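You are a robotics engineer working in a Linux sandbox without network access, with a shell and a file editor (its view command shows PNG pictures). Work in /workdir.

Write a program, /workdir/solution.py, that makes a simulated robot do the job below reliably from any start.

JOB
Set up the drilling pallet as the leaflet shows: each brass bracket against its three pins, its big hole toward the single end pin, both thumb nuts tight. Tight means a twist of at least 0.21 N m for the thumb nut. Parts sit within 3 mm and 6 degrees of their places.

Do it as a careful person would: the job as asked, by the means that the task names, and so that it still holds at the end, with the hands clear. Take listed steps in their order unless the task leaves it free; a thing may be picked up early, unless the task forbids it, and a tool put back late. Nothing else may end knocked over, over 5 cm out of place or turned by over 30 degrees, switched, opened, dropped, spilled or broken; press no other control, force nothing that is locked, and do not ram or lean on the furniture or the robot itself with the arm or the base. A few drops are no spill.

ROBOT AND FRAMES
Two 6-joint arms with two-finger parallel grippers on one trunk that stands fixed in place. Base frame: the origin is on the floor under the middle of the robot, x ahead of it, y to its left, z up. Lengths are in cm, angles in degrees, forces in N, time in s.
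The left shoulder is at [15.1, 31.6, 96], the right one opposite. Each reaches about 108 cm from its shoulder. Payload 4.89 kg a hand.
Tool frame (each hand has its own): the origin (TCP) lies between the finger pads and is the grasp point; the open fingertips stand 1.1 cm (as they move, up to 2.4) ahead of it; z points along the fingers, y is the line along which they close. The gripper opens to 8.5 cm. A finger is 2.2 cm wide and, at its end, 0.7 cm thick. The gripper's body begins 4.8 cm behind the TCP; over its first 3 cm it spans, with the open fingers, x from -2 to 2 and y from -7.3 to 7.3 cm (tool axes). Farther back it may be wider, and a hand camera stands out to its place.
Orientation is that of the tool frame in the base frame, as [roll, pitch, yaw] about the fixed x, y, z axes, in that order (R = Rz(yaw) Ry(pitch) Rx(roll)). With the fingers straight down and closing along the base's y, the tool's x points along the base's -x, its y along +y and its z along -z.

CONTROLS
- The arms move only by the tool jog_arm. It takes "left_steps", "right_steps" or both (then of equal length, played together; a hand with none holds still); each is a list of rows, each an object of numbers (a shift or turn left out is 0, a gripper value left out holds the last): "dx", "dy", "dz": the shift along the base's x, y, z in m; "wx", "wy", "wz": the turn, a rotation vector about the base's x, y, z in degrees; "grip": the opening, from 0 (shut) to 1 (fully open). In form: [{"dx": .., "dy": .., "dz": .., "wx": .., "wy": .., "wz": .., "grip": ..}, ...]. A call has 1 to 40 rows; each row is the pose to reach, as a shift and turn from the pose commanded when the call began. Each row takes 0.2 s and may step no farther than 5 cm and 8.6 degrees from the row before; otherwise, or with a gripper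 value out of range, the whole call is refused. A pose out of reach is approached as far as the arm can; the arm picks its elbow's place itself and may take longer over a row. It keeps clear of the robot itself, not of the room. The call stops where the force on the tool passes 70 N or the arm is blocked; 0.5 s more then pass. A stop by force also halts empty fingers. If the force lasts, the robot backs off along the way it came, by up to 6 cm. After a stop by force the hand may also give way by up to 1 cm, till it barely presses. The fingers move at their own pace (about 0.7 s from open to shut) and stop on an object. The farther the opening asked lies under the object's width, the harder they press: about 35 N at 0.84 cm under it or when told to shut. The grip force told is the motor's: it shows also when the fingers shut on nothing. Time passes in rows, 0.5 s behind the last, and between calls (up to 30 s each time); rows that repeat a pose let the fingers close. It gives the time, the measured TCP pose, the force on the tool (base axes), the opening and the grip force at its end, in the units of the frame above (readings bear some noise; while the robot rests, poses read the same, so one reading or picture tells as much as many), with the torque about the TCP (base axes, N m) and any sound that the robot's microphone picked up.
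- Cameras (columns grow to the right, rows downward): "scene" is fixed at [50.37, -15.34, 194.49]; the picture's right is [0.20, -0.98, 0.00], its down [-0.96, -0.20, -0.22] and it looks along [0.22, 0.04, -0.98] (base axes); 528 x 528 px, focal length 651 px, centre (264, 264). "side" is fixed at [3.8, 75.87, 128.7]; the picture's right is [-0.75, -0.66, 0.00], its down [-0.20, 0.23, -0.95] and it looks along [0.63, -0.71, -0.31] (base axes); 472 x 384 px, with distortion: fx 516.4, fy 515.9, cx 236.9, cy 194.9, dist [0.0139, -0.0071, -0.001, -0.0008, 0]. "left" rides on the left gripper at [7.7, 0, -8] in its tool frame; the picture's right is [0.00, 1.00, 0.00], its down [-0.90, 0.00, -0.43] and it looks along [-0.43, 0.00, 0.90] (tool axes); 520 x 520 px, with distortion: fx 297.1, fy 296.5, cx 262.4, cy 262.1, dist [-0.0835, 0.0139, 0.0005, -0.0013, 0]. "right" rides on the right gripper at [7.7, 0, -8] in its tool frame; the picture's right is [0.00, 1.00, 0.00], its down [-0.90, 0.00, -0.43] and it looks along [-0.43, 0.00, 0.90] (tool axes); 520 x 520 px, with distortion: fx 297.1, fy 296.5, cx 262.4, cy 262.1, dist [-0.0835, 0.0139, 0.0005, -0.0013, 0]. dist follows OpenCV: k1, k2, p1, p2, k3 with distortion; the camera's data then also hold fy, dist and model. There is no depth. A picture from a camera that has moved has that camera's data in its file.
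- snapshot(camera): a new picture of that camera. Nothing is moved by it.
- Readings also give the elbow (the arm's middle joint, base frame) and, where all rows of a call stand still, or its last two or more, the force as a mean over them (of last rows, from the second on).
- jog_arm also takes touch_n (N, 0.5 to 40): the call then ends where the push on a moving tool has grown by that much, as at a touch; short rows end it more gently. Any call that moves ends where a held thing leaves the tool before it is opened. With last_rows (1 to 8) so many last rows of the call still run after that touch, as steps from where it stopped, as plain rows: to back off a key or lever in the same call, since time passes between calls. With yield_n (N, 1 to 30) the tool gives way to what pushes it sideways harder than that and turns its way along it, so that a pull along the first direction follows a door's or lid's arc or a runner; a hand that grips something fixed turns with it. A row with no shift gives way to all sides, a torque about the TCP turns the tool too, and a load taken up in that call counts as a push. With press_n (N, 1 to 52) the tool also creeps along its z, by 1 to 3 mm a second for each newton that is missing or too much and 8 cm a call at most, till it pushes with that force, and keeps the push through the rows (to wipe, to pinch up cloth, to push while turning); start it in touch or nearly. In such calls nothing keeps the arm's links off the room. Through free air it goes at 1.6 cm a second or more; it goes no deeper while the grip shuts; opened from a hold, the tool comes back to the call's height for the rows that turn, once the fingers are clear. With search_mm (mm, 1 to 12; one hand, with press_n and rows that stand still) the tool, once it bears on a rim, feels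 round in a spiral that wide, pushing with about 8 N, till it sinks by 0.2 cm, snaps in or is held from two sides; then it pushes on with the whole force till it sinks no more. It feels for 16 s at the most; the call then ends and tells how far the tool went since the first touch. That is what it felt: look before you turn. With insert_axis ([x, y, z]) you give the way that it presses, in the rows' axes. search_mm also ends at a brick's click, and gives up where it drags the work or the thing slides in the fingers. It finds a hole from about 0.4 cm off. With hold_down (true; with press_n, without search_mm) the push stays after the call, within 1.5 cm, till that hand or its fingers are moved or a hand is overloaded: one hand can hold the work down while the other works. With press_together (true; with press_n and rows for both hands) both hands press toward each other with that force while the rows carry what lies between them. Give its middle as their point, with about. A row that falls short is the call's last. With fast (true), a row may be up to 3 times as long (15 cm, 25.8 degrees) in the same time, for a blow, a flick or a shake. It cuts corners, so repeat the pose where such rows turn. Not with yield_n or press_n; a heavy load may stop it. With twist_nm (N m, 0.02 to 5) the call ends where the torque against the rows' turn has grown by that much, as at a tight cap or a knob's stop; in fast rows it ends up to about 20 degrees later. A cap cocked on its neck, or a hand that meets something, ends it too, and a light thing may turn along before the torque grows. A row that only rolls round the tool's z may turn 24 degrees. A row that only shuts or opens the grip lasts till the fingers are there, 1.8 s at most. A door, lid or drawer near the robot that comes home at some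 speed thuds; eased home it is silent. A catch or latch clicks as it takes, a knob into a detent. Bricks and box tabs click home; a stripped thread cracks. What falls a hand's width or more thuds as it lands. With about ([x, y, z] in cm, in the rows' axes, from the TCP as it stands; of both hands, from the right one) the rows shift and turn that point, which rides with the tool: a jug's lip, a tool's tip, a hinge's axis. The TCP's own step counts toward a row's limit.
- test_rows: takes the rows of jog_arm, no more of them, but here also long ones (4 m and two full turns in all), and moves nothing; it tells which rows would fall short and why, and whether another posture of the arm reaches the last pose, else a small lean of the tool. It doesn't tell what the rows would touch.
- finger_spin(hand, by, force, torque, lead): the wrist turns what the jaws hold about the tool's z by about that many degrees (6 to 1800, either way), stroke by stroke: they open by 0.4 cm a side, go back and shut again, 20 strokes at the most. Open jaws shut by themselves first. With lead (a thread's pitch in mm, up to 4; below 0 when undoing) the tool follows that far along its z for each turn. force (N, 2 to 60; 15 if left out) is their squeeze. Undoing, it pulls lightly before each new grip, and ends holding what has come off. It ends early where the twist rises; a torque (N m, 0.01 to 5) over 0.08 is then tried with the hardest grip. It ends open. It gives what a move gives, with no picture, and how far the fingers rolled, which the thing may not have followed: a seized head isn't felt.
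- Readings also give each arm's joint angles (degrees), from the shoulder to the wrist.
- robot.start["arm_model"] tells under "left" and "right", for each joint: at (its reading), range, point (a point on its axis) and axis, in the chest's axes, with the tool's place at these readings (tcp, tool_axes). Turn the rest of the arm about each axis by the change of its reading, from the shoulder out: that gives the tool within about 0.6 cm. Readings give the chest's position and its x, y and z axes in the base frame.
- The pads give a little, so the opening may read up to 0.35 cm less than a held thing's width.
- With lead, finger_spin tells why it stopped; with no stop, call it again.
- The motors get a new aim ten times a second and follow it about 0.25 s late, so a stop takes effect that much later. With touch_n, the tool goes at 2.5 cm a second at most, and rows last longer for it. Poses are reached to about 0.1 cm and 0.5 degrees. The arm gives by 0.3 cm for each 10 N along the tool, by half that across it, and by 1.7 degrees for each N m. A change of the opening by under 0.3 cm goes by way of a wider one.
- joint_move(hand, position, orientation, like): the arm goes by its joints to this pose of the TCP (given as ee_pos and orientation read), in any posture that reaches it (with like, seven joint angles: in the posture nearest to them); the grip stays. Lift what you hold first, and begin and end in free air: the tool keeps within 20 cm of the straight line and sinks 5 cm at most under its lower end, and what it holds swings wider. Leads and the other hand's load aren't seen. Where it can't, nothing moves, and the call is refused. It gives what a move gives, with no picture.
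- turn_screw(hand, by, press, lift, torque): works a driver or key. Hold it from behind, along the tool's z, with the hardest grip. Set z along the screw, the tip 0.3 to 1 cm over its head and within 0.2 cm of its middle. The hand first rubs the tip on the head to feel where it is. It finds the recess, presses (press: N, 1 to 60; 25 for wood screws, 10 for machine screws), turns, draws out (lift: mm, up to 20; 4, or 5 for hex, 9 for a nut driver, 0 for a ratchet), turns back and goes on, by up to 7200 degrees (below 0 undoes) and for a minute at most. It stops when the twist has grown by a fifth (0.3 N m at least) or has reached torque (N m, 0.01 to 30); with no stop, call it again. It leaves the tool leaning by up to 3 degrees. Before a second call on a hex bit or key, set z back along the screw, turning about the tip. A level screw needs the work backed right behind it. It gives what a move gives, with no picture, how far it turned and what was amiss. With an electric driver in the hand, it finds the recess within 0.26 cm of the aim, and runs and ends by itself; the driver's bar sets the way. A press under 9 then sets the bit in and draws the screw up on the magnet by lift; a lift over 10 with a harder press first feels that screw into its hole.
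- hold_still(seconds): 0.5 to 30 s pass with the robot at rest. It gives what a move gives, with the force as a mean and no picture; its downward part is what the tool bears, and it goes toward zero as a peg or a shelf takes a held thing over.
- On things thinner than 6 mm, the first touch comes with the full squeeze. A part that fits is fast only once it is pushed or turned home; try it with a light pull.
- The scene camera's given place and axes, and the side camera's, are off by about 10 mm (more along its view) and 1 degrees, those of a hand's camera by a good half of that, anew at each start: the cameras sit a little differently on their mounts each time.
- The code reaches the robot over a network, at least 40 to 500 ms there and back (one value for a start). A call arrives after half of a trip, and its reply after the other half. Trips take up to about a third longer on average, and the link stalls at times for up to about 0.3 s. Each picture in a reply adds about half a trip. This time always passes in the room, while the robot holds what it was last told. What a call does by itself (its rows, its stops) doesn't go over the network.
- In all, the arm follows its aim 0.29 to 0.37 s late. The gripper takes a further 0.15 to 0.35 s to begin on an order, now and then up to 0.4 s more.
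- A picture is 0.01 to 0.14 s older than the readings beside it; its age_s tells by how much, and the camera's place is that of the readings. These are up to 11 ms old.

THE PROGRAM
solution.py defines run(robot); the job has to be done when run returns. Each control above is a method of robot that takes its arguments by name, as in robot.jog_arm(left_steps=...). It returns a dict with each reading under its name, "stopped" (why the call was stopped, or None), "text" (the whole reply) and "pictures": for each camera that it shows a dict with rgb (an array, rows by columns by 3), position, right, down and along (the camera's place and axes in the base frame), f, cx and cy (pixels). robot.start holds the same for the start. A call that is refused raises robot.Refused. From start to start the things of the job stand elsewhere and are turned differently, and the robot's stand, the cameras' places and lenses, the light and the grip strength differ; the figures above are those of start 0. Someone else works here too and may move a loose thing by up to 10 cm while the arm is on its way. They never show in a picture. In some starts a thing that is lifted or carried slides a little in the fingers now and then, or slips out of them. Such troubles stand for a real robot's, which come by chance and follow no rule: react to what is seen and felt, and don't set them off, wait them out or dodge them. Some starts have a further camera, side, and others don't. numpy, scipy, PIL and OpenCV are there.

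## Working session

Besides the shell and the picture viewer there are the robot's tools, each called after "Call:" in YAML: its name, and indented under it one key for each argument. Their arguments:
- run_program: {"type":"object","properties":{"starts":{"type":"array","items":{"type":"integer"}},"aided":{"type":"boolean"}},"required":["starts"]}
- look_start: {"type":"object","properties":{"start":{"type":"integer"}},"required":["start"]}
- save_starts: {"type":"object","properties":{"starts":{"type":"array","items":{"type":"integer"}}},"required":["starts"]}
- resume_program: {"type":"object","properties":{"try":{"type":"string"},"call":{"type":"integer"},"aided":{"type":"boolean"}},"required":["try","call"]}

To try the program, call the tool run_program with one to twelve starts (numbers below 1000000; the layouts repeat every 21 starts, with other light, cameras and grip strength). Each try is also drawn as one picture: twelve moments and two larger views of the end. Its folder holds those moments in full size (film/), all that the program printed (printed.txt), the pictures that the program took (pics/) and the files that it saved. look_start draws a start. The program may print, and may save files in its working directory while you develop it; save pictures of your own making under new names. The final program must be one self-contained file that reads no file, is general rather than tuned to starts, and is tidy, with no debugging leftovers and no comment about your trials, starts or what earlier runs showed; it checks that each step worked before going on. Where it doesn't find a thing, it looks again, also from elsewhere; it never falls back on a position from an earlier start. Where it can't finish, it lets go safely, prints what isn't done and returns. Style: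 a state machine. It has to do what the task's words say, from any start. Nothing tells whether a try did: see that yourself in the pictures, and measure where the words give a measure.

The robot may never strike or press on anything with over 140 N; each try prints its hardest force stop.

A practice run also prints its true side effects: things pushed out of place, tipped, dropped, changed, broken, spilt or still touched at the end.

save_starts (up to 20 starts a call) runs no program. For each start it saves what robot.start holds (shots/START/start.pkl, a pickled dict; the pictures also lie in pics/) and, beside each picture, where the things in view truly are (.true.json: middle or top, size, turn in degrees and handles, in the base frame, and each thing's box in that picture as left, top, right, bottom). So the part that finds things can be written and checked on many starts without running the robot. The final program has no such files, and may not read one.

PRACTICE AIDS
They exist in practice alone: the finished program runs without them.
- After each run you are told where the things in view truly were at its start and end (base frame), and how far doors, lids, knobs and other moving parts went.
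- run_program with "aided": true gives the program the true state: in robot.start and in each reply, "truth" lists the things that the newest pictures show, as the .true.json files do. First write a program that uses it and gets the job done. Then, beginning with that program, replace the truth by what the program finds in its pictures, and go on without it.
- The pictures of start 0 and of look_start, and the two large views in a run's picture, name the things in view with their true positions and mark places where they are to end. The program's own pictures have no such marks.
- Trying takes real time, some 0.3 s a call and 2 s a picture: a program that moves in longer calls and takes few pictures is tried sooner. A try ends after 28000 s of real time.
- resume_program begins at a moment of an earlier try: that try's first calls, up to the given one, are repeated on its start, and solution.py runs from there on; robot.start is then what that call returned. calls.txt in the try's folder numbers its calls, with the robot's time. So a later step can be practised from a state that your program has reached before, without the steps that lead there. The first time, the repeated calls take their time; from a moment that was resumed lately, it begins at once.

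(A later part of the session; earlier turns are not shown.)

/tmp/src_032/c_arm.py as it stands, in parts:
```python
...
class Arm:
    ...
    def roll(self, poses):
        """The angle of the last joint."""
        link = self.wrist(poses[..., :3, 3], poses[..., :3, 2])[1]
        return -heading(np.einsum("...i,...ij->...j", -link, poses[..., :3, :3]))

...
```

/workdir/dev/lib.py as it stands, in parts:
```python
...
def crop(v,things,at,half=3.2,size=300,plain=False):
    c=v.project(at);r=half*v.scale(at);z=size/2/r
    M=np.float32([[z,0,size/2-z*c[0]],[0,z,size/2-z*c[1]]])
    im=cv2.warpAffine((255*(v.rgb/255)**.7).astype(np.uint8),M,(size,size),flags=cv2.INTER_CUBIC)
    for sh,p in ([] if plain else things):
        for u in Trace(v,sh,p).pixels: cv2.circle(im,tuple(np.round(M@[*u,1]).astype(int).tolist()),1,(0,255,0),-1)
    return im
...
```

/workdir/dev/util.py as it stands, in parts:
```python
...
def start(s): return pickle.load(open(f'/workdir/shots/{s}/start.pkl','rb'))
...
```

View /workdir/runs/034_start211/film.png

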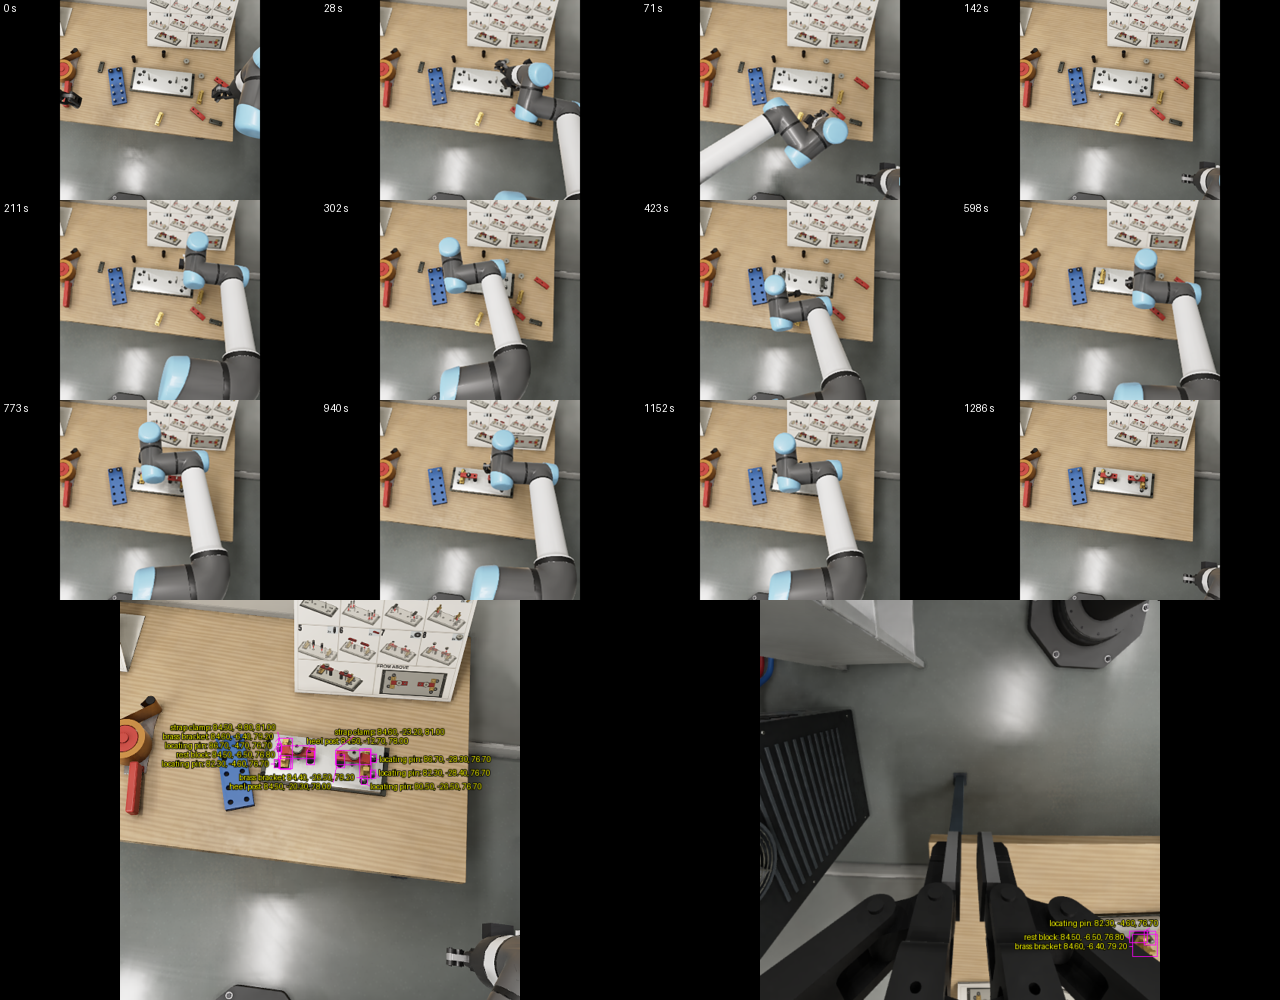

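View /workdir/v/last_34.png

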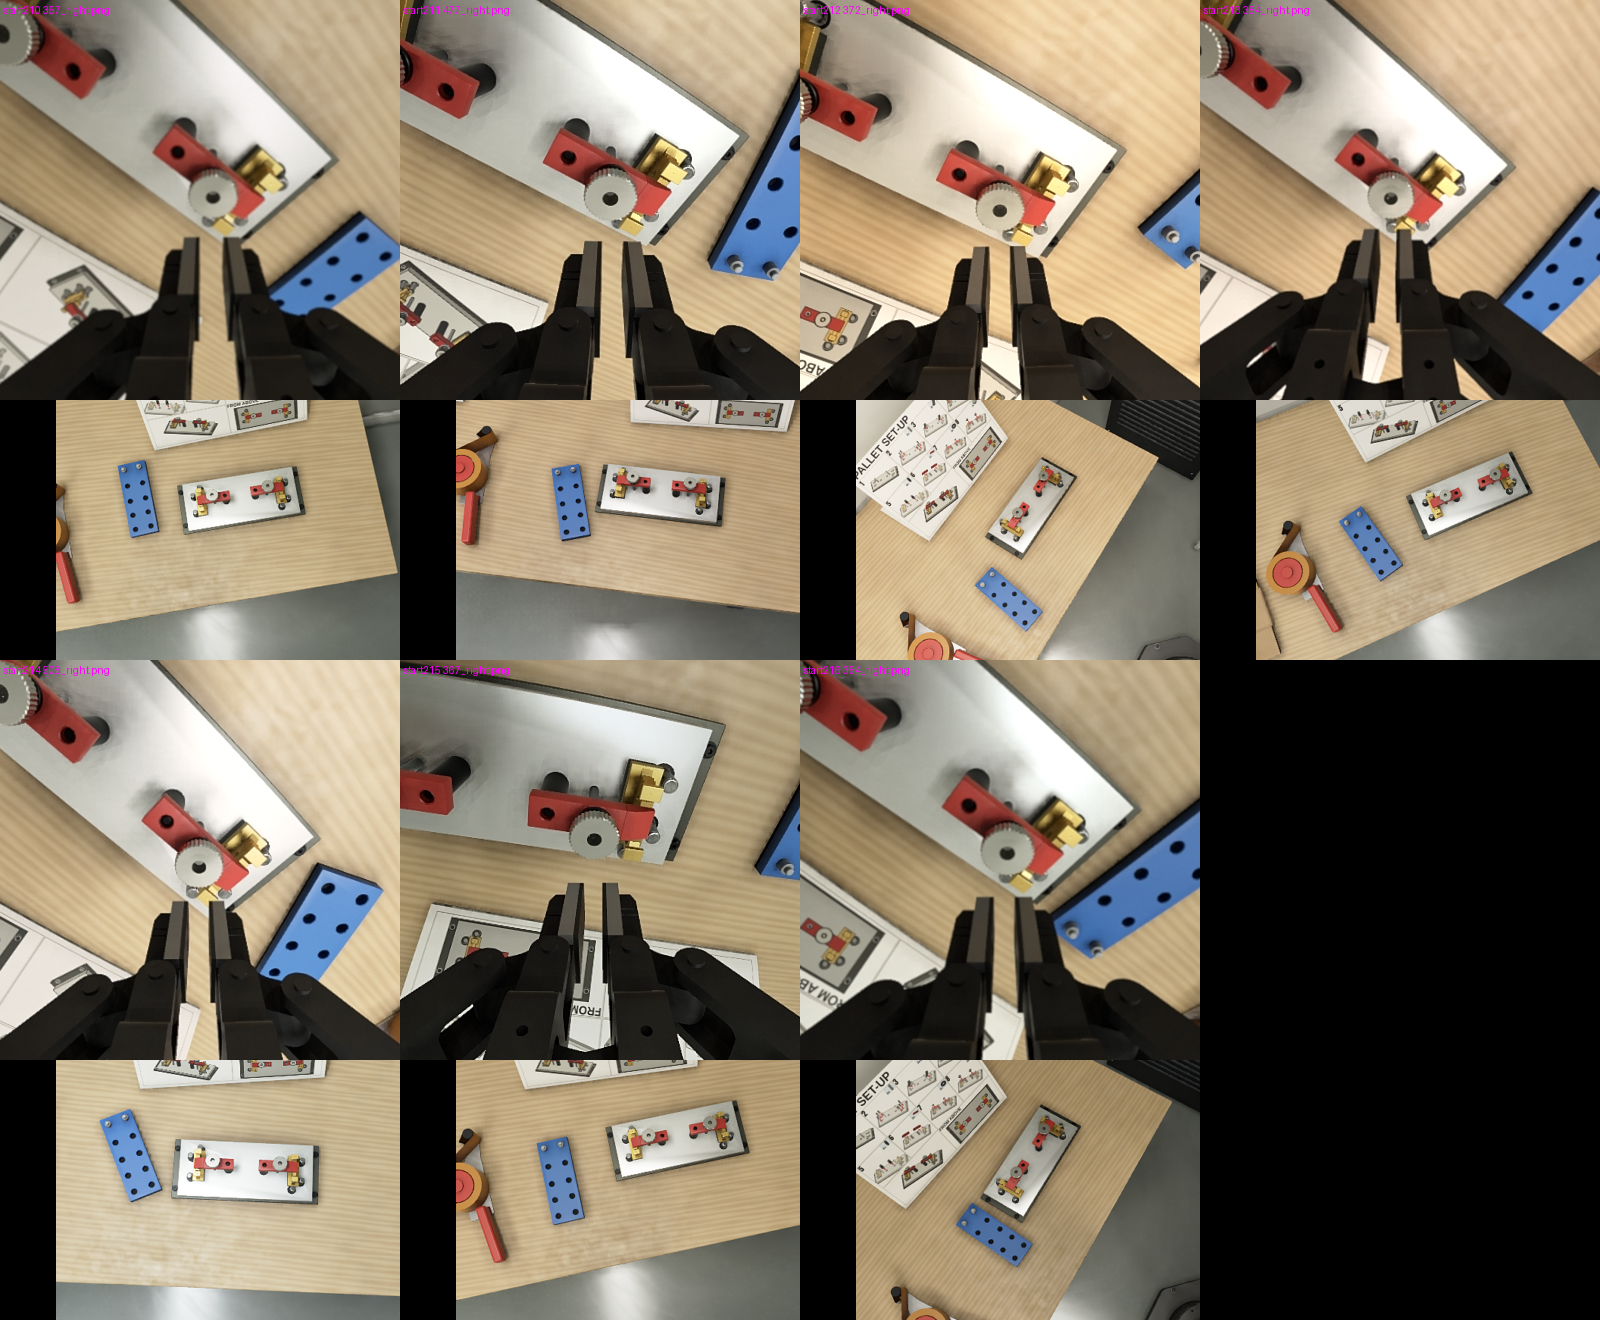

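Call:
run_program:
  starts: [322,323,324,325,326,327,328]

```text
start 322: the program ran to its end; ended at 1152 s after 368 calls; force stops 0; side effects: none; picture: runs/035_start322/film.png
truly, at the start (base frame, cm): locating pin middle [76.8, 16.4, 76.3], turned -93.0 degrees; locating pin middle [80.6, 16.3, 76.3], turned -93.0 degrees; locating pin middle [84.4, 16.1, 76.3], turned -93.0 degrees; heel post middle [71.5, -1.4, 77.1], turned -13.0 degrees; rest block middle [77.0, 0.8, 74.6], turned -172.0 degrees; brass bracket middle [73.2, -10.3, 75.8], turned 122.0 degrees; strap clamp middle [106.7, -15.6, 74.6], turned -63.0 degrees; thick washer middle [92.9, 15.7, 76.8], turned -93.0 degrees; locating pin middle [76.6, 12.4, 76.3], turned -93.0 degrees; locating pin middle [80.4, 12.3, 76.3], turned -93.0 degrees; locating pin middle [84.2, 12.1, 76.3], turned -93.0 degrees; heel post middle [82.0, -3.9, 77.1], turned 111.0 degrees; rest block middle [104.9, -8.0, 74.6], turned -84.0 degrees; brass bracket middle [72.3, -27.5, 75.8], turned 22.0 degrees; strap clamp middle [73.3, -37.8, 74.6], turned -172.0 degrees; thick washer middle [92.7, 11.7, 76.8], turned -93.0 degrees
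truly, at the end (base frame, cm): locating pin middle [87.3, 0.3, 76.7], turned -165.0 degrees; locating pin middle [91.7, 0.3, 76.7], turned -135.0 degrees; locating pin middle [93.5, -1.5, 76.7], turned -150.0 degrees; heel post middle [89.5, -7.7, 78.0], turned 47.0 degrees; rest block middle [89.5, -1.6, 76.8], turned -90.0 degrees; brass bracket middle [89.6, -1.4, 79.2], turned -90.0 degrees; strap clamp middle [89.6, -4.8, 81.0], turned -90.0 degrees; thick washer middle [89.5, -4.7, 81.8], turned -118.0 degrees; locating pin middle [85.5, -21.5, 76.7], turned -135.0 degrees; locating pin middle [87.3, -23.4, 76.7], turned -60.0 degrees; locating pin middle [91.7, -23.4, 76.7], turned -15.0 degrees; heel post middle [89.5, -15.4, 78.0], turned -174.0 degrees; rest block middle [89.5, -21.5, 76.8], turned -90.0 degrees; brass bracket middle [89.4, -21.6, 79.2], turned 90.0 degrees; strap clamp middle [89.5, -18.3, 81.0], turned 90.0 degrees; thick washer middle [89.5, -18.4, 81.8], turned -111.0 degrees
Trouble: the fingers missed the thumb nut
Done: the pallet is set up and both thumb nuts are tight.

start 323: the program ran to its end; ended at 2296 s after 616 calls; force stops 0; side effects: heel post on the floor; picture: runs/035_start323/film.png
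truly, at the start (base frame, cm): locating pin middle [66.8, 9.2, 76.3], turned -92.0 degrees; locating pin middle [70.6, 9.0, 76.3], turned -92.0 degrees; locating pin middle [74.4, 8.9, 76.3], turned -92.0 degrees; heel post middle [94.1, 10.4, 77.1], turned -29.0 degrees; rest block middle [83.2, 18.6, 74.6], turned 43.0 degrees; brass bracket middle [72.2, -12.9, 75.8], turned -127.0 degrees; strap clamp middle [87.2, -43.7, 74.6], turned -130.0 degrees; thick washer middle [82.9, 8.5, 76.8], turned -92.0 degrees; locating pin middle [66.6, 5.2, 76.3], turned -92.0 degrees; locating pin middle [70.4, 5.0, 76.3], turned -92.0 degrees; locating pin middle [74.2, 4.9, 76.3], turned -92.0 degrees; heel post middle [103.7, 8.0, 77.1], turned 90.0 degrees; rest block middle [65.7, -9.4, 74.6], turned -11.0 degrees; brass bracket middle [70.9, -19.7, 75.8], turned -80.0 degrees; strap clamp middle [74.6, -37.4, 74.6], turned 139.0 degrees; thick washer middle [82.7, 4.5, 76.8], turned -92.0 degrees
truly, at the end (base frame, cm): locating pin middle [86.7, -4.7, 76.7], turned -17.0 degrees; locating pin middle [82.3, -4.7, 76.7], turned -33.0 degrees; locating pin middle [88.5, -6.5, 76.7], turned -120.0 degrees; heel post middle [79.3, 18.8, 1.0], turned -83.0 degrees; rest block middle [84.5, -6.5, 76.8], turned -90.0 degrees; brass bracket middle [84.4, -26.6, 79.2], turned 90.0 degrees; strap clamp middle [87.2, -43.7, 74.6], turned -130.0 degrees; thick washer middle [82.9, 8.5, 76.8], turned -93.0 degrees; locating pin middle [80.5, -26.5, 76.7], turned -136.0 degrees; locating pin middle [86.7, -28.4, 76.7], turned -30.0 degrees; locating pin middle [82.3, -28.4, 76.7], turned -46.0 degrees; heel post middle [84.5, -20.4, 78.1], turned 46.0 degrees; rest block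 middle [84.5, -26.5, 76.8], turned 90.0 degrees; brass bracket middle [84.6, -6.4, 79.2], turned -90.0 degrees; strap clamp middle [74.6, -37.4, 74.6], turned 139.0 degrees; thick washer middle [82.7, 4.5, 76.8], turned -93.0 degrees
Trouble: the right arm was stopped in row 15 (right hand): the held thing left the tool
Trouble: the left arm was stopped in row 17 (left hand): the held thing left the tool
Trouble: no heel post can be found
Trouble: no heel post can be found
Trouble: no heel post can be found
Not done: heel post, strap clamp, strap clamp, washer, washer, thumb nut, thumb nut

start 324: the program ran to its end; ended at 1177 s after 377 calls; force stops 0; side effects: none; picture: runs/035_start324/film.png
truly, at the start (base frame, cm): locating pin middle [80.3, 9.4, 76.3], turned -91.0 degrees; locating pin middle [84.1, 9.4, 76.3], turned -91.0 degrees; locating pin middle [87.9, 9.4, 76.3], turned -91.0 degrees; heel post middle [75.2, -0.7, 77.1], turned -152.0 degrees; rest block middle [66.2, 11.8, 74.6], turned -52.0 degrees; brass bracket middle [70.3, -13.6, 75.8], turned -73.0 degrees; strap clamp middle [65.7, -48.0, 74.6], turned 77.0 degrees; thick washer middle [96.4, 9.3, 76.8], turned -91.0 degrees; locating pin middle [80.3, 5.4, 76.3], turned -91.0 degrees; locating pin middle [84.1, 5.4, 76.3], turned -91.0 degrees; locating pin middle [87.9, 5.4, 76.3], turned -91.0 degrees; heel post middle [73.8, -7.3, 77.1], turned 51.0 degrees; rest block middle [81.6, -44.7, 74.6], turned -80.0 degrees; brass bracket middle [65.3, -22.4, 75.8], turned -90.0 degrees; strap clamp middle [65.6, -34.6, 74.6], turned 98.0 degrees; thick washer middle [96.4, 5.3, 76.8], turned -91.0 degrees
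truly, at the end (base frame, cm): locating pin middle [86.7, -9.6, 76.7], turned 163.0 degrees; locating pin middle [82.3, -9.6, 76.7], turned 136.0 degrees; locating pin middle [88.5, -11.5, 76.7], turned -180.0 degrees; heel post middle [84.5, -17.7, 78.0], turned -93.0 degrees; rest block middle [84.5, -11.5, 76.8], turned -90.0 degrees; brass bracket middle [84.4, -31.6, 79.2], turned 90.0 degrees; strap clamp middle [84.5, -28.2, 81.0], turned 90.0 degrees; thick washer middle [84.5, -14.6, 81.8], turned -99.0 degrees; locating pin middle [80.5, -31.5, 76.7], turned -135.0 degrees; locating pin middle [86.7, -33.4, 76.7], turned 166.0 degrees; locating pin middle [82.3, -33.4, 76.7], turned -45.0 degrees; heel post middle [84.5, -25.3, 78.0], turned 108.0 degrees; rest block middle [84.5, -31.5, 76.8], turned -90.0 degrees; brass bracket middle [84.6, -11.4, 79.2], turned -90.0 degrees; strap clamp middle [84.6, -14.7, 81.0], turned -90.0 degrees; thick washer middle [84.5, -28.3, 81.8], turned -113.0 degrees
Trouble: the left arm was stopped in row 10 (left hand): the held thing left the tool
Trouble: the heel post slipped
Done: the pallet is set up and both thumb nuts are tight.

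start 325: the program ran to its end; ended at 1071 s after 349 calls; force stops 0; side effects: none; picture: runs/035_start325/film.png
truly, at the start (base frame, cm): locating pin middle [79.2, 5.1, 76.3], turned -81.0 degrees; locating pin middle [82.9, 5.7, 76.3], turned -81.0 degrees; locating pin middle [86.7, 6.3, 76.3], turned -81.0 degrees; heel post middle [63.8, -3.2, 77.1], turned -174.0 degrees; rest block middle [94.1, -9.9, 74.6], turned -163.0 degrees; brass bracket middle [68.2, -13.1, 75.8], turned -79.0 degrees; strap clamp middle [67.4, -32.4, 74.6], turned 68.0 degrees; thick washer middle [95.1, 7.7, 76.8], turned -81.0 degrees; locating pin middle [79.8, 1.1, 76.3], turned -81.0 degrees; locating pin middle [83.6, 1.8, 76.3], turned -81.0 degrees; locating pin middle [87.3, 2.4, 76.3], turned -81.0 degrees; heel post middle [65.1, 4.4, 77.1], turned 146.0 degrees; rest block middle [97.1, -34.0, 74.6], turned 72.0 degrees; brass bracket middle [66.3, -23.9, 75.8], turned -98.0 degrees; strap clamp middle [83.7, -51.4, 74.6], turned -136.0 degrees; thick washer middle [95.7, 3.8, 76.8], turned -81.0 degrees
truly, at the end (base frame, cm): locating pin middle [88.5, -11.5, 76.7], turned -103.0 degrees; locating pin middle [82.3, -9.7, 76.7], turned 1.0 degrees; locating pin middle [86.7, -9.7, 76.7], turned -180.0 degrees; heel post middle [84.5, -25.3, 78.0], turned -130.0 degrees; rest block middle [84.5, -11.5, 76.8], turned 90.0 degrees; brass bracket middle [84.6, -11.4, 79.2], turned -90.0 degrees; strap clamp middle [84.4, -14.8, 81.0], turned -90.0 degrees; thick washer middle [84.5, -14.8, 81.8], turned -96.0 degrees; locating pin middle [82.3, -33.4, 76.7], turned -29.0 degrees; locating pin middle [86.7, -33.4, 76.7], turned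 180.0 degrees; locating pin middle [80.5, -31.5, 76.7], turned -119.0 degrees; heel post middle [84.5, -17.7, 78.0], turned -169.0 degrees; rest block middle [84.5, -31.5, 76.8], turned 90.0 degrees; brass bracket middle [84.4, -31.6, 79.2], turned 90.0 degrees; strap clamp middle [84.5, -28.2, 81.0], turned 90.0 degrees; thick washer middle [84.5, -28.4, 81.8], turned -109.0 degrees
Trouble: the fingers missed the strap clamp
Done: the pallet is set up and both thumb nuts are tight.

start 326: the program ran to its end; ended at 1112 s after 328 calls; force stops 0; side effects: none; picture: runs/035_start326/film.png
truly, at the start (base frame, cm): locating pin middle [81.6, 20.5, 76.3], turned -110.0 degrees; locating pin middle [85.2, 19.2, 76.3], turned -110.0 degrees; locating pin middle [88.7, 17.9, 76.3], turned -110.0 degrees; heel post middle [67.7, 13.9, 77.1], turned 154.0 degrees; rest block middle [96.9, -1.3, 74.6], turned -62.0 degrees; brass bracket middle [70.1, -18.7, 75.8], turned -64.0 degrees; strap clamp middle [78.5, -34.4, 74.6], turned -180.0 degrees; thick washer middle [96.7, 15.0, 76.8], turned -110.0 degrees; locating pin middle [80.2, 16.7, 76.3], turned -110.0 degrees; locating pin middle [83.8, 15.4, 76.3], turned -110.0 degrees; locating pin middle [87.4, 14.1, 76.3], turned -110.0 degrees; heel post middle [65.0, -1.9, 77.1], turned 30.0 degrees; rest block middle [71.7, -0.5, 74.6], turned 106.0 degrees; brass bracket middle [67.7, -28.6, 75.8], turned 60.0 degrees; strap clamp middle [92.9, -44.3, 74.6], turned -166.0 degrees; thick washer middle [95.4, 11.2, 76.8], turned -110.0 degrees
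truly, at the end (base frame, cm): locating pin middle [82.3, 0.3, 76.7], turned 180.0 degrees; locating pin middle [86.7, 0.3, 76.7], turned -180.0 degrees; locating pin middle [88.5, -1.5, 76.7], turned -105.0 degrees; heel post middle [84.5, -7.7, 78.0], turned -161.0 degrees; rest block middle [84.5, -21.5, 76.8], turned -90.0 degrees; brass bracket middle [84.6, -1.4, 79.2], turned -90.0 degrees; strap clamp middle [84.6, -4.8, 81.0], turned -90.0 degrees; thick washer middle [84.5, -4.8, 81.8], turned -106.0 degrees; locating pin middle [80.5, -21.5, 76.7], turned -165.0 degrees; locating pin middle [82.3, -23.4, 76.7], turned -75.0 degrees; locating pin middle [86.7, -23.4, 76.7], turned -75.0 degrees; heel post middle [84.5, -15.3, 78.0], turned 75.0 degrees; rest block middle [84.5, -1.5, 76.8], turned -90.0 degrees; brass bracket middle [84.4, -21.6, 79.2], turned 90.0 degrees; strap clamp middle [84.5, -18.3, 81.0], turned 90.0 degrees; thick washer middle [84.5, -18.4, 81.8], turned -159.0 degrees
Trouble: the fingers missed the rest block
Done: the pallet is set up and both thumb nuts are tight.

start 327: the program ran to its end; ended at 1167 s after 343 calls; force stops 0; side effects: none; picture: runs/035_start327/film.png
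truly, at the start (base frame, cm): locating pin middle [77.2, 11.1, 76.3], turned -106.0 degrees; locating pin middle [80.9, 10.0, 76.3], turned -106.0 degrees; locating pin middle [84.5, 8.9, 76.3], turned -106.0 degrees; heel post middle [68.7, 15.2, 77.1], turned -108.0 degrees; rest block middle [89.2, 18.7, 74.6], turned 58.0 degrees; brass bracket middle [70.3, -13.8, 75.8], turned -74.0 degrees; strap clamp middle [67.8, -35.7, 74.6], turned -86.0 degrees; thick washer middle [92.7, 6.5, 76.8], turned -106.0 degrees; locating pin middle [76.1, 7.2, 76.3], turned -106.0 degrees; locating pin middle [79.7, 6.2, 76.3], turned -106.0 degrees; locating pin middle [83.4, 5.1, 76.3], turned -106.0 degrees; heel post middle [82.8, 17.8, 77.1], turned -30.0 degrees; rest block middle [65.1, 3.0, 74.6], turned 105.0 degrees; brass bracket middle [69.8, -20.2, 75.8], turned -110.0 degrees; strap clamp middle [96.0, -36.3, 74.6], turned -131.0 degrees; thick washer middle [91.5, 2.7, 76.8], turned -106.0 degrees
truly, at the end (base frame, cm): locating pin middle [86.7, -4.7, 76.7], turned -28.0 degrees; locating pin middle [82.3, -4.7, 76.7], turned -165.0 degrees; locating pin middle [88.5, -6.5, 76.7], turned -135.0 degrees; heel post middle [84.5, -20.3, 78.0], turned -62.0 degrees; rest block middle [84.5, -6.5, 76.8], turned 90.0 degrees; brass bracket middle [84.6, -6.4, 79.2], turned -90.0 degrees; strap clamp middle [84.5, -9.9, 81.0], turned -90.0 degrees; thick washer middle [84.5, -9.7, 81.8], turned -118.0 degrees; locating pin middle [80.5, -26.5, 76.7], turned -150.0 degrees; locating pin middle [86.7, -28.4, 76.7], turned 150.0 degrees; locating pin middle [82.3, -28.4, 76.7], turned 120.0 degrees; heel post middle [84.5, -12.7, 78.0], turned -15.0 degrees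; rest block middle [84.5, -26.5, 76.8], turned 90.0 degrees; brass bracket middle [84.4, -26.6, 79.2], turned 90.0 degrees; strap clamp middle [84.5, -23.3, 81.0], turned 90.0 degrees; thick washer middle [84.5, -23.4, 81.8], turned -135.0 degrees
Done: the pallet is set up and both thumb nuts are tight.

start 328: the program ran to its end; ended at 1192 s after 336 calls; force stops 0; side effects: none; picture: runs/035_start328/film.png
truly, at the start (base frame, cm): locating pin middle [74.8, 17.6, 76.3], turned -90.0 degrees; locating pin middle [78.6, 17.6, 76.3], turned -90.0 degrees; locating pin middle [82.4, 17.5, 76.3], turned -90.0 degrees; heel post middle [70.4, 22.1, 77.1], turned -61.0 degrees; rest block middle [67.3, 2.3, 74.6], turned -119.0 degrees; brass bracket middle [71.6, -17.0, 75.8], turned -89.0 degrees; strap clamp middle [83.3, -33.7, 74.6], turned -163.0 degrees; thick washer middle [90.9, 17.5, 76.8], turned -90.0 degrees; locating pin middle [74.8, 13.6, 76.3], turned -90.0 degrees; locating pin middle [78.6, 13.6, 76.3], turned -90.0 degrees; locating pin middle [82.4, 13.5, 76.3], turned -90.0 degrees; heel post middle [68.8, 12.4, 77.1], turned 122.0 degrees; rest block middle [63.8, -22.9, 74.6], turned 126.0 degrees; brass bracket middle [72.8, -21.3, 75.8], turned -91.0 degrees; strap clamp middle [72.2, -30.7, 74.6], turned 17.0 degrees; thick washer middle [90.9, 13.5, 76.8], turned -90.0 degrees
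truly, at the end (base frame, cm): locating pin middle [86.7, 0.3, 76.7], turned -150.0 degrees; locating pin middle [82.3, 0.3, 76.7], turned -147.0 degrees; locating pin middle [88.5, -1.6, 76.7], turned -75.0 degrees; heel post middle [84.5, -7.7, 78.0], turned -16.0 degrees; rest block middle [84.5, -1.6, 76.8], turned -90.0 degrees; brass bracket middle [84.6, -1.4, 79.2], turned -90.0 degrees; strap clamp middle [84.5, -18.3, 81.0], turned 90.0 degrees; thick washer middle [84.5, -4.7, 81.8], turned -119.0 degrees; locating pin middle [80.5, -21.5, 76.7], turned -135.0 degrees; locating pin middle [86.7, -23.4, 76.7], turned 164.0 degrees; locating pin middle [82.3, -23.4, 76.7], turned -45.0 degrees; heel post middle [84.5, -15.3, 78.0], turned 178.0 degrees; rest block middle [84.5, -21.5, 76.8], turned 90.0 degrees; brass bracket middle [84.4, -21.6, 79.2], turned 90.0 degrees; strap clamp middle [84.5, -4.9, 81.0], turned -90.0 degrees; thick washer middle [84.5, -18.4, 81.8], turned -135.0 degrees
Trouble: the right arm was stopped in row 9 (right hand): the held thing left the tool
Done: the pallet is set up and both thumb nuts are tight.
```

```bash
cd /workdir; cp solution.py /tmp/final_035.py; cp -r src /tmp/src_035; dev/last 35; ls runs/035_start323/pics | grep png | tr '\n' ' '; grep -n snapshot runs/035_start323/calls.txt | awk '{printf "%s@%s ", $1, $2}' | sed 's/[0-9]*://g'
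```

```text
035_start322 [63, 64, 37, 13, 66, 63, 37, 13]
035_start323 []
035_start324 [64, 63, 37, 13, 63, 62, 36, 13]
035_start325 [63, 63, 37, 12, 63, 63, 38, 13]
035_start326 [67, 65, 38, 13, 66, 66, 38, 13]
035_start327 [64, 65, 38, 20, 19, 65, 65, 38, 17]
035_start328 [65, 64, 38, 20, 13, 64, 65, 40, 13]
000_left.png 000_right.png 000_scene.png 000_side.png 004_scene.png 007_right.png 010_right.png 012_right.png 015_right.png 017_right.png 022_left.png 025_left.png 027_left.png 030_left.png 033_left.png 036_left.png 039_left.png 042_left.png 045_left.png 048_left.png 050_left.png 054_right.png 066_right.png 069_right.png 080_right.png 083_right.png 094_right.png 097_right.png 109_right.png 112_right.png 128_right.png 130_right.png 142_right.png 145_right.png 157_right.png 160_left.png 170_left.png 174_right.png 183_right.png 185_right.png 199_right.png 201_right.png 210_scene.png 212_right.png 214_right.png 216_right.png 218_right.png 220_right.png 223_right.png 237_right.png 240_left.png 250_left.png 252_left.png 260_scene.png 262_left.png 264_left.png 266_left.png 268_left.png 270_left.png 272_left.png 275_left.png 277_left.png 279_left.png 281_left.png 283_left.png 285_left.png 288_left.png 290_left.png 292_left.png 295_right.png 297_right.png 299_right.png 302_right.png 304_right.png 306_right.png 308_right.png 310_right.png 312_right.png 315_right.png 317_right.png 319_right.png 321_right.png 323_right.png 325_right.png 327_right.png 330_right.png 332_right.png 334_right.png 336_right.png 338_right.png 340_right.png 342_right.png 345_right.png 347_right.png 349_right.png 351_right.png 353_right.png 355_right.png 357_right.png 360_right.png 362_right.png 364_right.png 366_right.png 368_right.png 370_right.png 374_left.png 376_left.png 378_left.png 380_left.png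 382_left.png 384_left.png 386_left.png 388_left.png 391_left.png 393_left.png 395_left.png 397_left.png 401_scene.png 403_left.png 405_left.png 407_left.png 409_left.png 411_left.png 413_left.png 416_left.png 418_left.png 420_left.png 422_left.png 424_left.png 426_left.png 428_left.png 430_left.png 433_left.png 436_right.png 438_right.png 440_right.png 442_right.png 444_right.png 446_right.png 449_right.png 451_right.png 453_right.png 455_right.png 457_right.png 459_right.png 461_right.png 463_right.png 465_right.png 468_right.png 470_right.png 472_right.png 474_right.png 476_right.png 478_right.png 480_right.png 482_right.png 484_right.png 486_right.png 488_right.png 491_right.png 493_right.png 495_right.png 497_right.png 499_right.png 501_right.png 503_right.png 505_right.png 507_right.png 509_right.png 513_left.png 515_left.png 517_left.png 519_left.png 521_left.png 523_left.png 525_left.png 527_left.png 529_left.png 531_left.png 534_left.png 536_left.png 540_scene.png 542_left.png 544_left.png 546_left.png 548_left.png 550_left.png 552_left.png 554_left.png 556_left.png 558_left.png 561_left.png 563_left.png 565_left.png 567_left.png 569_left.png 571_left.png 574_right.png 576_right.png 578_right.png 580_right.png 582_right.png 585_right.png 587_right.png 589_right.png 591_right.png 593_right.png 595_right.png 597_right.png 599_right.png 601_right.png 603_right.png 605_right.png 607_right.png 609_right.png 612_right.png 614_right.png 616_right.png 618_right.png 620_right.png 622_right.png 624_right.png 626_right.png 628_right.png 630_right.png 632_right.png 634_right.png 636_right.png 638_right.png 641_right.png 643_right.png 645_right.png 647_right.png 650_left.png 652_left.png 654_left.png 656_left.png 658_left.png 660_left.png 662_left.png 664_left.png 667_left.png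 669_left.png 671_left.png 673_left.png 3@5.8 5@12.4 7@19.1 9@22.6 11@27.2 13@30.7 16@43.1 18@49.8 20@53.5 22@58.8 24@66.5 26@72.4 28@88.7 30@95.5 32@106.7 34@122.0 36@127.9 39@162.0 49@184.8 51@192.2 61@215.3 63@222.6 73@245.3 75@252.1 86@275.5 88@282.9 102@318.2 104@325.4 115@349.5 117@358.5 128@385.6 131@397.0 140@419.9 143@432.0 151@451.2 153@455.3 166@487.4 168@493.6 176@512.6 178@518.3 180@523.4 182@530.0 184@535.1 186@538.9 188@545.9 201@575.2 204@586.7 213@608.0 215@613.9 223@634.7 225@643.3 227@648.4 229@652.5 231@656.6 233@663.9 235@668.0 237@697.4 239@703.4 241@707.0 243@725.3 245@728.6 247@732.0 249@749.7 251@755.4 253@758.7 256@775.4 258@779.4 260@783.4 262@798.4 264@804.1 266@809.8 268@825.1 270@832.0 272@835.7 274@847.7 276@852.4 278@856.0 280@867.2 282@872.3 284@876.7 286@888.7 288@894.6 290@898.0 292@911.6 294@914.8 296@918.8 298@933.9 300@939.1 302@942.5 304@956.1 306@959.6 308@964.3 310@977.7 312@982.4 314@986.6 316@999.8 318@1005.0 320@1010.8 322@1024.1 324@1030.0 326@1033.9 329@1053.9 331@1057.2 333@1061.7 335@1074.6 337@1078.7 339@1082.9 341@1100.9 343@1107.9 345@1112.1 347@1129.0 349@1135.2 351@1140.1 355@1158.6 357@1166.4 359@1170.5 361@1174.7 363@1178.6 365@1185.8 367@1189.9 369@1222.8 371@1229.1 373@1232.7 375@1250.4 377@1253.8 379@1257.5 381@1279.3 383@1285.2 385@1288.8 388@1309.5 390@1314.3 392@1318.4 394@1339.5 396@1345.2 398@1351.1 400@1371.6 402@1378.0 404@1381.8 406@1397.7 408@1402.0 410@1405.6 412@1420.4 414@1425.7 416@1430.1 418@1445.0 420@1451.1 422@1454.7 424@1470.4 426@1473.7 428@1477.7 430@1493.8 432@1498.8 434@1502.0 436@1515.2 438@1518.6 440@1523.2 442@1536.2 444@1540.9 446@1545.0 448@1558.1 450@1563.3 452@1568.9 454@1582.7 456@1588.5 458@1592.4 461@1612.3 463@1615.7 465@1620.3 467@1632.3 469@1636.5 471@1641.4 473@1659.0 475@1666.0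 477@1670.0 479@1689.0 481@1695.3 483@1698.6 487@1716.9 489@1725.0 491@1729.2 493@1733.3 495@1737.2 497@1744.6 499@1748.8 501@1781.7 503@1787.9 505@1793.0 507@1810.2 509@1813.7 511@1817.5 513@1839.3 515@1845.1 517@1848.4 520@1867.5 522@1871.7 524@1875.9 526@1896.7 528@1902.5 530@1908.4 532@1925.1 534@1932.0 536@1935.5 538@1948.8 540@1953.7 542@1957.9 544@1973.3 546@1978.7 548@1983.0 550@1997.2 552@2003.2 554@2006.7 556@2025.8 558@2029.3 560@2033.5 562@2052.2 564@2057.2 566@2060.6 568@2074.9 570@2078.4 572@2083.3 574@2101.6 576@2106.6 578@2110.9 580@2124.2 582@2129.4 584@2135.8 586@2149.8 588@2156.0 590@2160.1 593@2181.8 595@2185.3 597@2190.0 599@2205.0 601@2209.3 603@2214.6 605@2237.8 607@2245.3 609@2249.4 611@2268.6 613@2274.9 615@2278.5 
```

View /workdir/runs/035_start323/film.png

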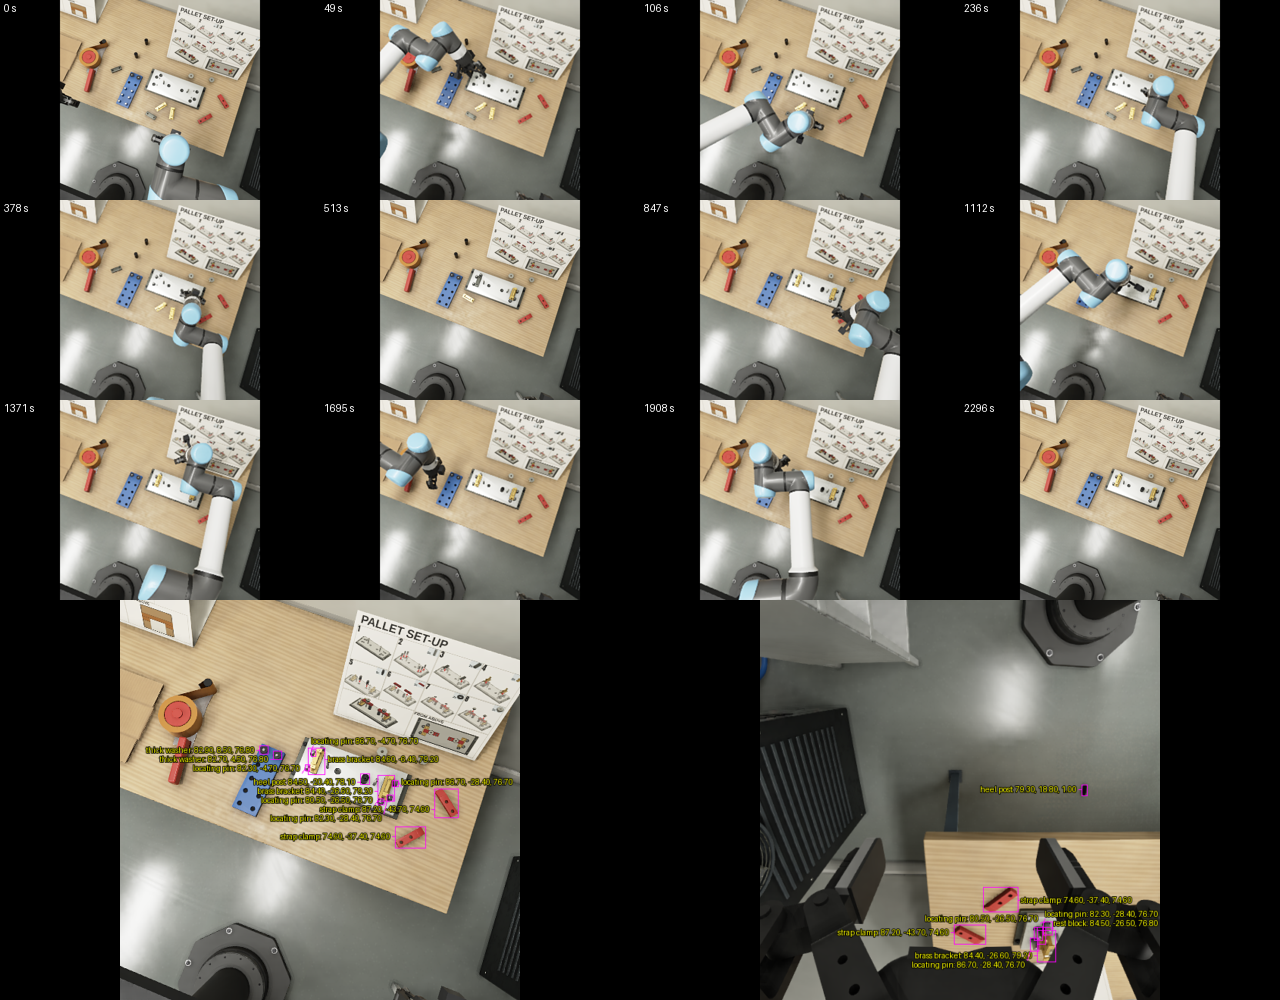

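```bash
cd /workdir && sed -n 212,226p runs/035_start323/calls.txt; cat > solution.py <<'E'
def run(robot):
    print({k: v for k, v in robot.start.items() if k in ("time", "stopped", "left_ee_pos", "left_orientation", "left_opening", "sound")})
    print(robot.start["text"][-400:])
    for i in range(16):
        r = robot.snapshot(camera="scene")
        print(r.get("time"), [t.get("middle") for t in r.get("truth", []) if "post" in str(t)])
E
```

```text
212 607.6 s jog_arm
213 608.0 s snapshot
214 613.4 s jog_arm
215 613.9 s snapshot
216 616.4 s jog_arm
217 619.3 s jog_arm
218 620.9 s jog_arm
219 625.9 s jog_arm
220 627.6 s jog_arm
221 629.4 s jog_arm
222 634.3 s jog_arm
223 634.7 s snapshot
224 642.9 s jog_arm
225 643.3 s snapshot
226 647.9 s jog_arm
```

Call:
resume_program:
  try: "035_start323"
  call: 219
  aided: true

```text
start 323: the program ran to its end; ended at 636 s after 16 calls; force stops 0; side effects: heel post on the floor; picture: runs/036_start323/film.png
truly, at the start (base frame, cm): locating pin middle [66.8, 9.2, 76.3], turned -92.0 degrees; locating pin middle [70.6, 9.0, 76.3], turned -92.0 degrees; locating pin middle [74.4, 8.9, 76.3], turned -92.0 degrees; heel post middle [94.1, 10.4, 77.1], turned -29.0 degrees; rest block middle [83.2, 18.6, 74.6], turned 43.0 degrees; brass bracket middle [72.2, -12.9, 75.8], turned -127.0 degrees; strap clamp middle [87.2, -43.7, 74.6], turned -130.0 degrees; thick washer middle [82.9, 8.5, 76.8], turned -92.0 degrees; locating pin middle [66.6, 5.2, 76.3], turned -92.0 degrees; locating pin middle [70.4, 5.0, 76.3], turned -92.0 degrees; locating pin middle [74.2, 4.9, 76.3], turned -92.0 degrees; heel post middle [103.7, 8.0, 77.1], turned 90.0 degrees; rest block middle [65.7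, -9.4, 74.6], turned -11.0 degrees; brass bracket middle [70.9, -19.7, 75.8], turned -80.0 degrees; strap clamp middle [74.6, -37.4, 74.6], turned 139.0 degrees; thick washer middle [82.7, 4.5, 76.8], turned -92.0 degrees
truly, at the end (base frame, cm): locating pin middle [86.7, -4.7, 76.7], turned -17.0 degrees; locating pin middle [82.3, -4.7, 76.7], turned -33.0 degrees; locating pin middle [88.5, -6.5, 76.7], turned -120.0 degrees; heel post middle [79.3, 18.8, 1.0], turned -83.0 degrees; rest block middle [84.5, -6.5, 76.8], turned -90.0 degrees; brass bracket middle [84.4, -26.6, 79.2], turned 90.0 degrees; strap clamp middle [87.2, -43.7, 74.6], turned -130.0 degrees; thick washer middle [82.9, 8.5, 76.8], turned -93.0 degrees; locating pin middle [80.5, -26.5, 76.7], turned -136.0 degrees; locating pin middle [86.7, -28.4, 76.7], turned -30.0 degrees; locating pin middle [82.3, -28.4, 76.7], turned -46.0 degrees; heel post middle [84.5, -20.4, 78.1], turned 46.0 degrees; rest block middle [84.5, -26.5, 76.8], turned 90.0 degrees; brass bracket middle [84.6, -6.4, 79.2], turned -90.0 degrees; strap clamp middle [74.6, -37.4, 74.6], turned 139.0 degrees; thick washer middle [82.7, 4.5, 76.8], turned -93.0 degrees
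{'stopped': 'stopped in row 17 (left hand): the held thing left the tool; the commanded pose is now the measured one', 'time': 625.9, 'left_ee_pos': [84.45, -12.16, 85.11], 'left_orientation': [-179.8, 20.2, 90.2], 'left_opening': 0.0}
t_grasp_force: 0.1
right_joint angles: [-28.0, -19.0, 0.0, 126.7, 107.8, 90.0, -28.2]
right_elbow: [-5.75, -34.83, 136.22]
left joints allow a turn about the tool's z of: [100.0, -240.0]
chest position: [0.0, 0.01, 96.0]
chest axes: [[1.0, 0.0, 0.0], [0.0, 1.0, 0.0], [0.0, 0.0, 1.0]]
heard: thud
stopped in row 17 (left hand): the held thing left the tool; the commanded pose is now the measured one
None [None, None]
None [None, None]
None [None, None]
None [None, None]
None [None, None]
None [None, None]
None [None, None]
None [None, None]
None [None, None]
None [None, None]
None [None, None]
None [None, None]
None [None, None]
None [None, None]
None [None, None]
None [None, None]
```

```bash
cd /workdir && cp /tmp/final_035.py solution.py && ls runs/036_start323/pics | tr '\n' ' '; tail -17 runs/036_start323/calls.txt | tr '\n' ';'; python3 - <<'E'
import glob
from PIL import Image,ImageDraw
fs=sorted(glob.glob('/workdir/runs/036_start323/pics/*scene.png'))[-16:]
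im=Image.new('RGB',(1400,1120))
for i,f in enumerate(fs):
    im.paste(Image.open(f).crop((30,100,380,380)),(i%4*350,i//4*280))
    ImageDraw.Draw(im).text((i%4*350+3,i//4*280+3),f.split('/')[-1],fill=(255,0,255))
im.save('/workdir/v/roll.png')
E
```

```text
259_scene.json 259_scene.png 260_scene.json 260_scene.png 261_scene.json 261_scene.png 262_scene.json 262_scene.png 263_scene.json 263_scene.png 264_scene.json 264_scene.png 265_scene.json 265_scene.png 266_scene.json 266_scene.png 267_scene.json 267_scene.png 268_scene.json 268_scene.png 269_scene.json 269_scene.png 270_scene.json 270_scene.png 271_scene.json 271_scene.png 272_scene.json 272_scene.png 273_scene.json 273_scene.png 274_scene.json 274_scene.png 219 625.9 s jog_arm;220 626.3 s snapshot;221 626.9 s snapshot;222 627.6 s snapshot;223 628.2 s snapshot;224 628.8 s snapshot;225 629.4 s snapshot;226 630.1 s snapshot;227 630.7 s snapshot;228 631.3 s snapshot;229 631.9 s snapshot;230 632.5 s snapshot;231 633.1 s snapshot;232 633.8 s snapshot;233 634.4 s snapshot;234 635.0 s snapshot;235 635.6 s snapshot;
```

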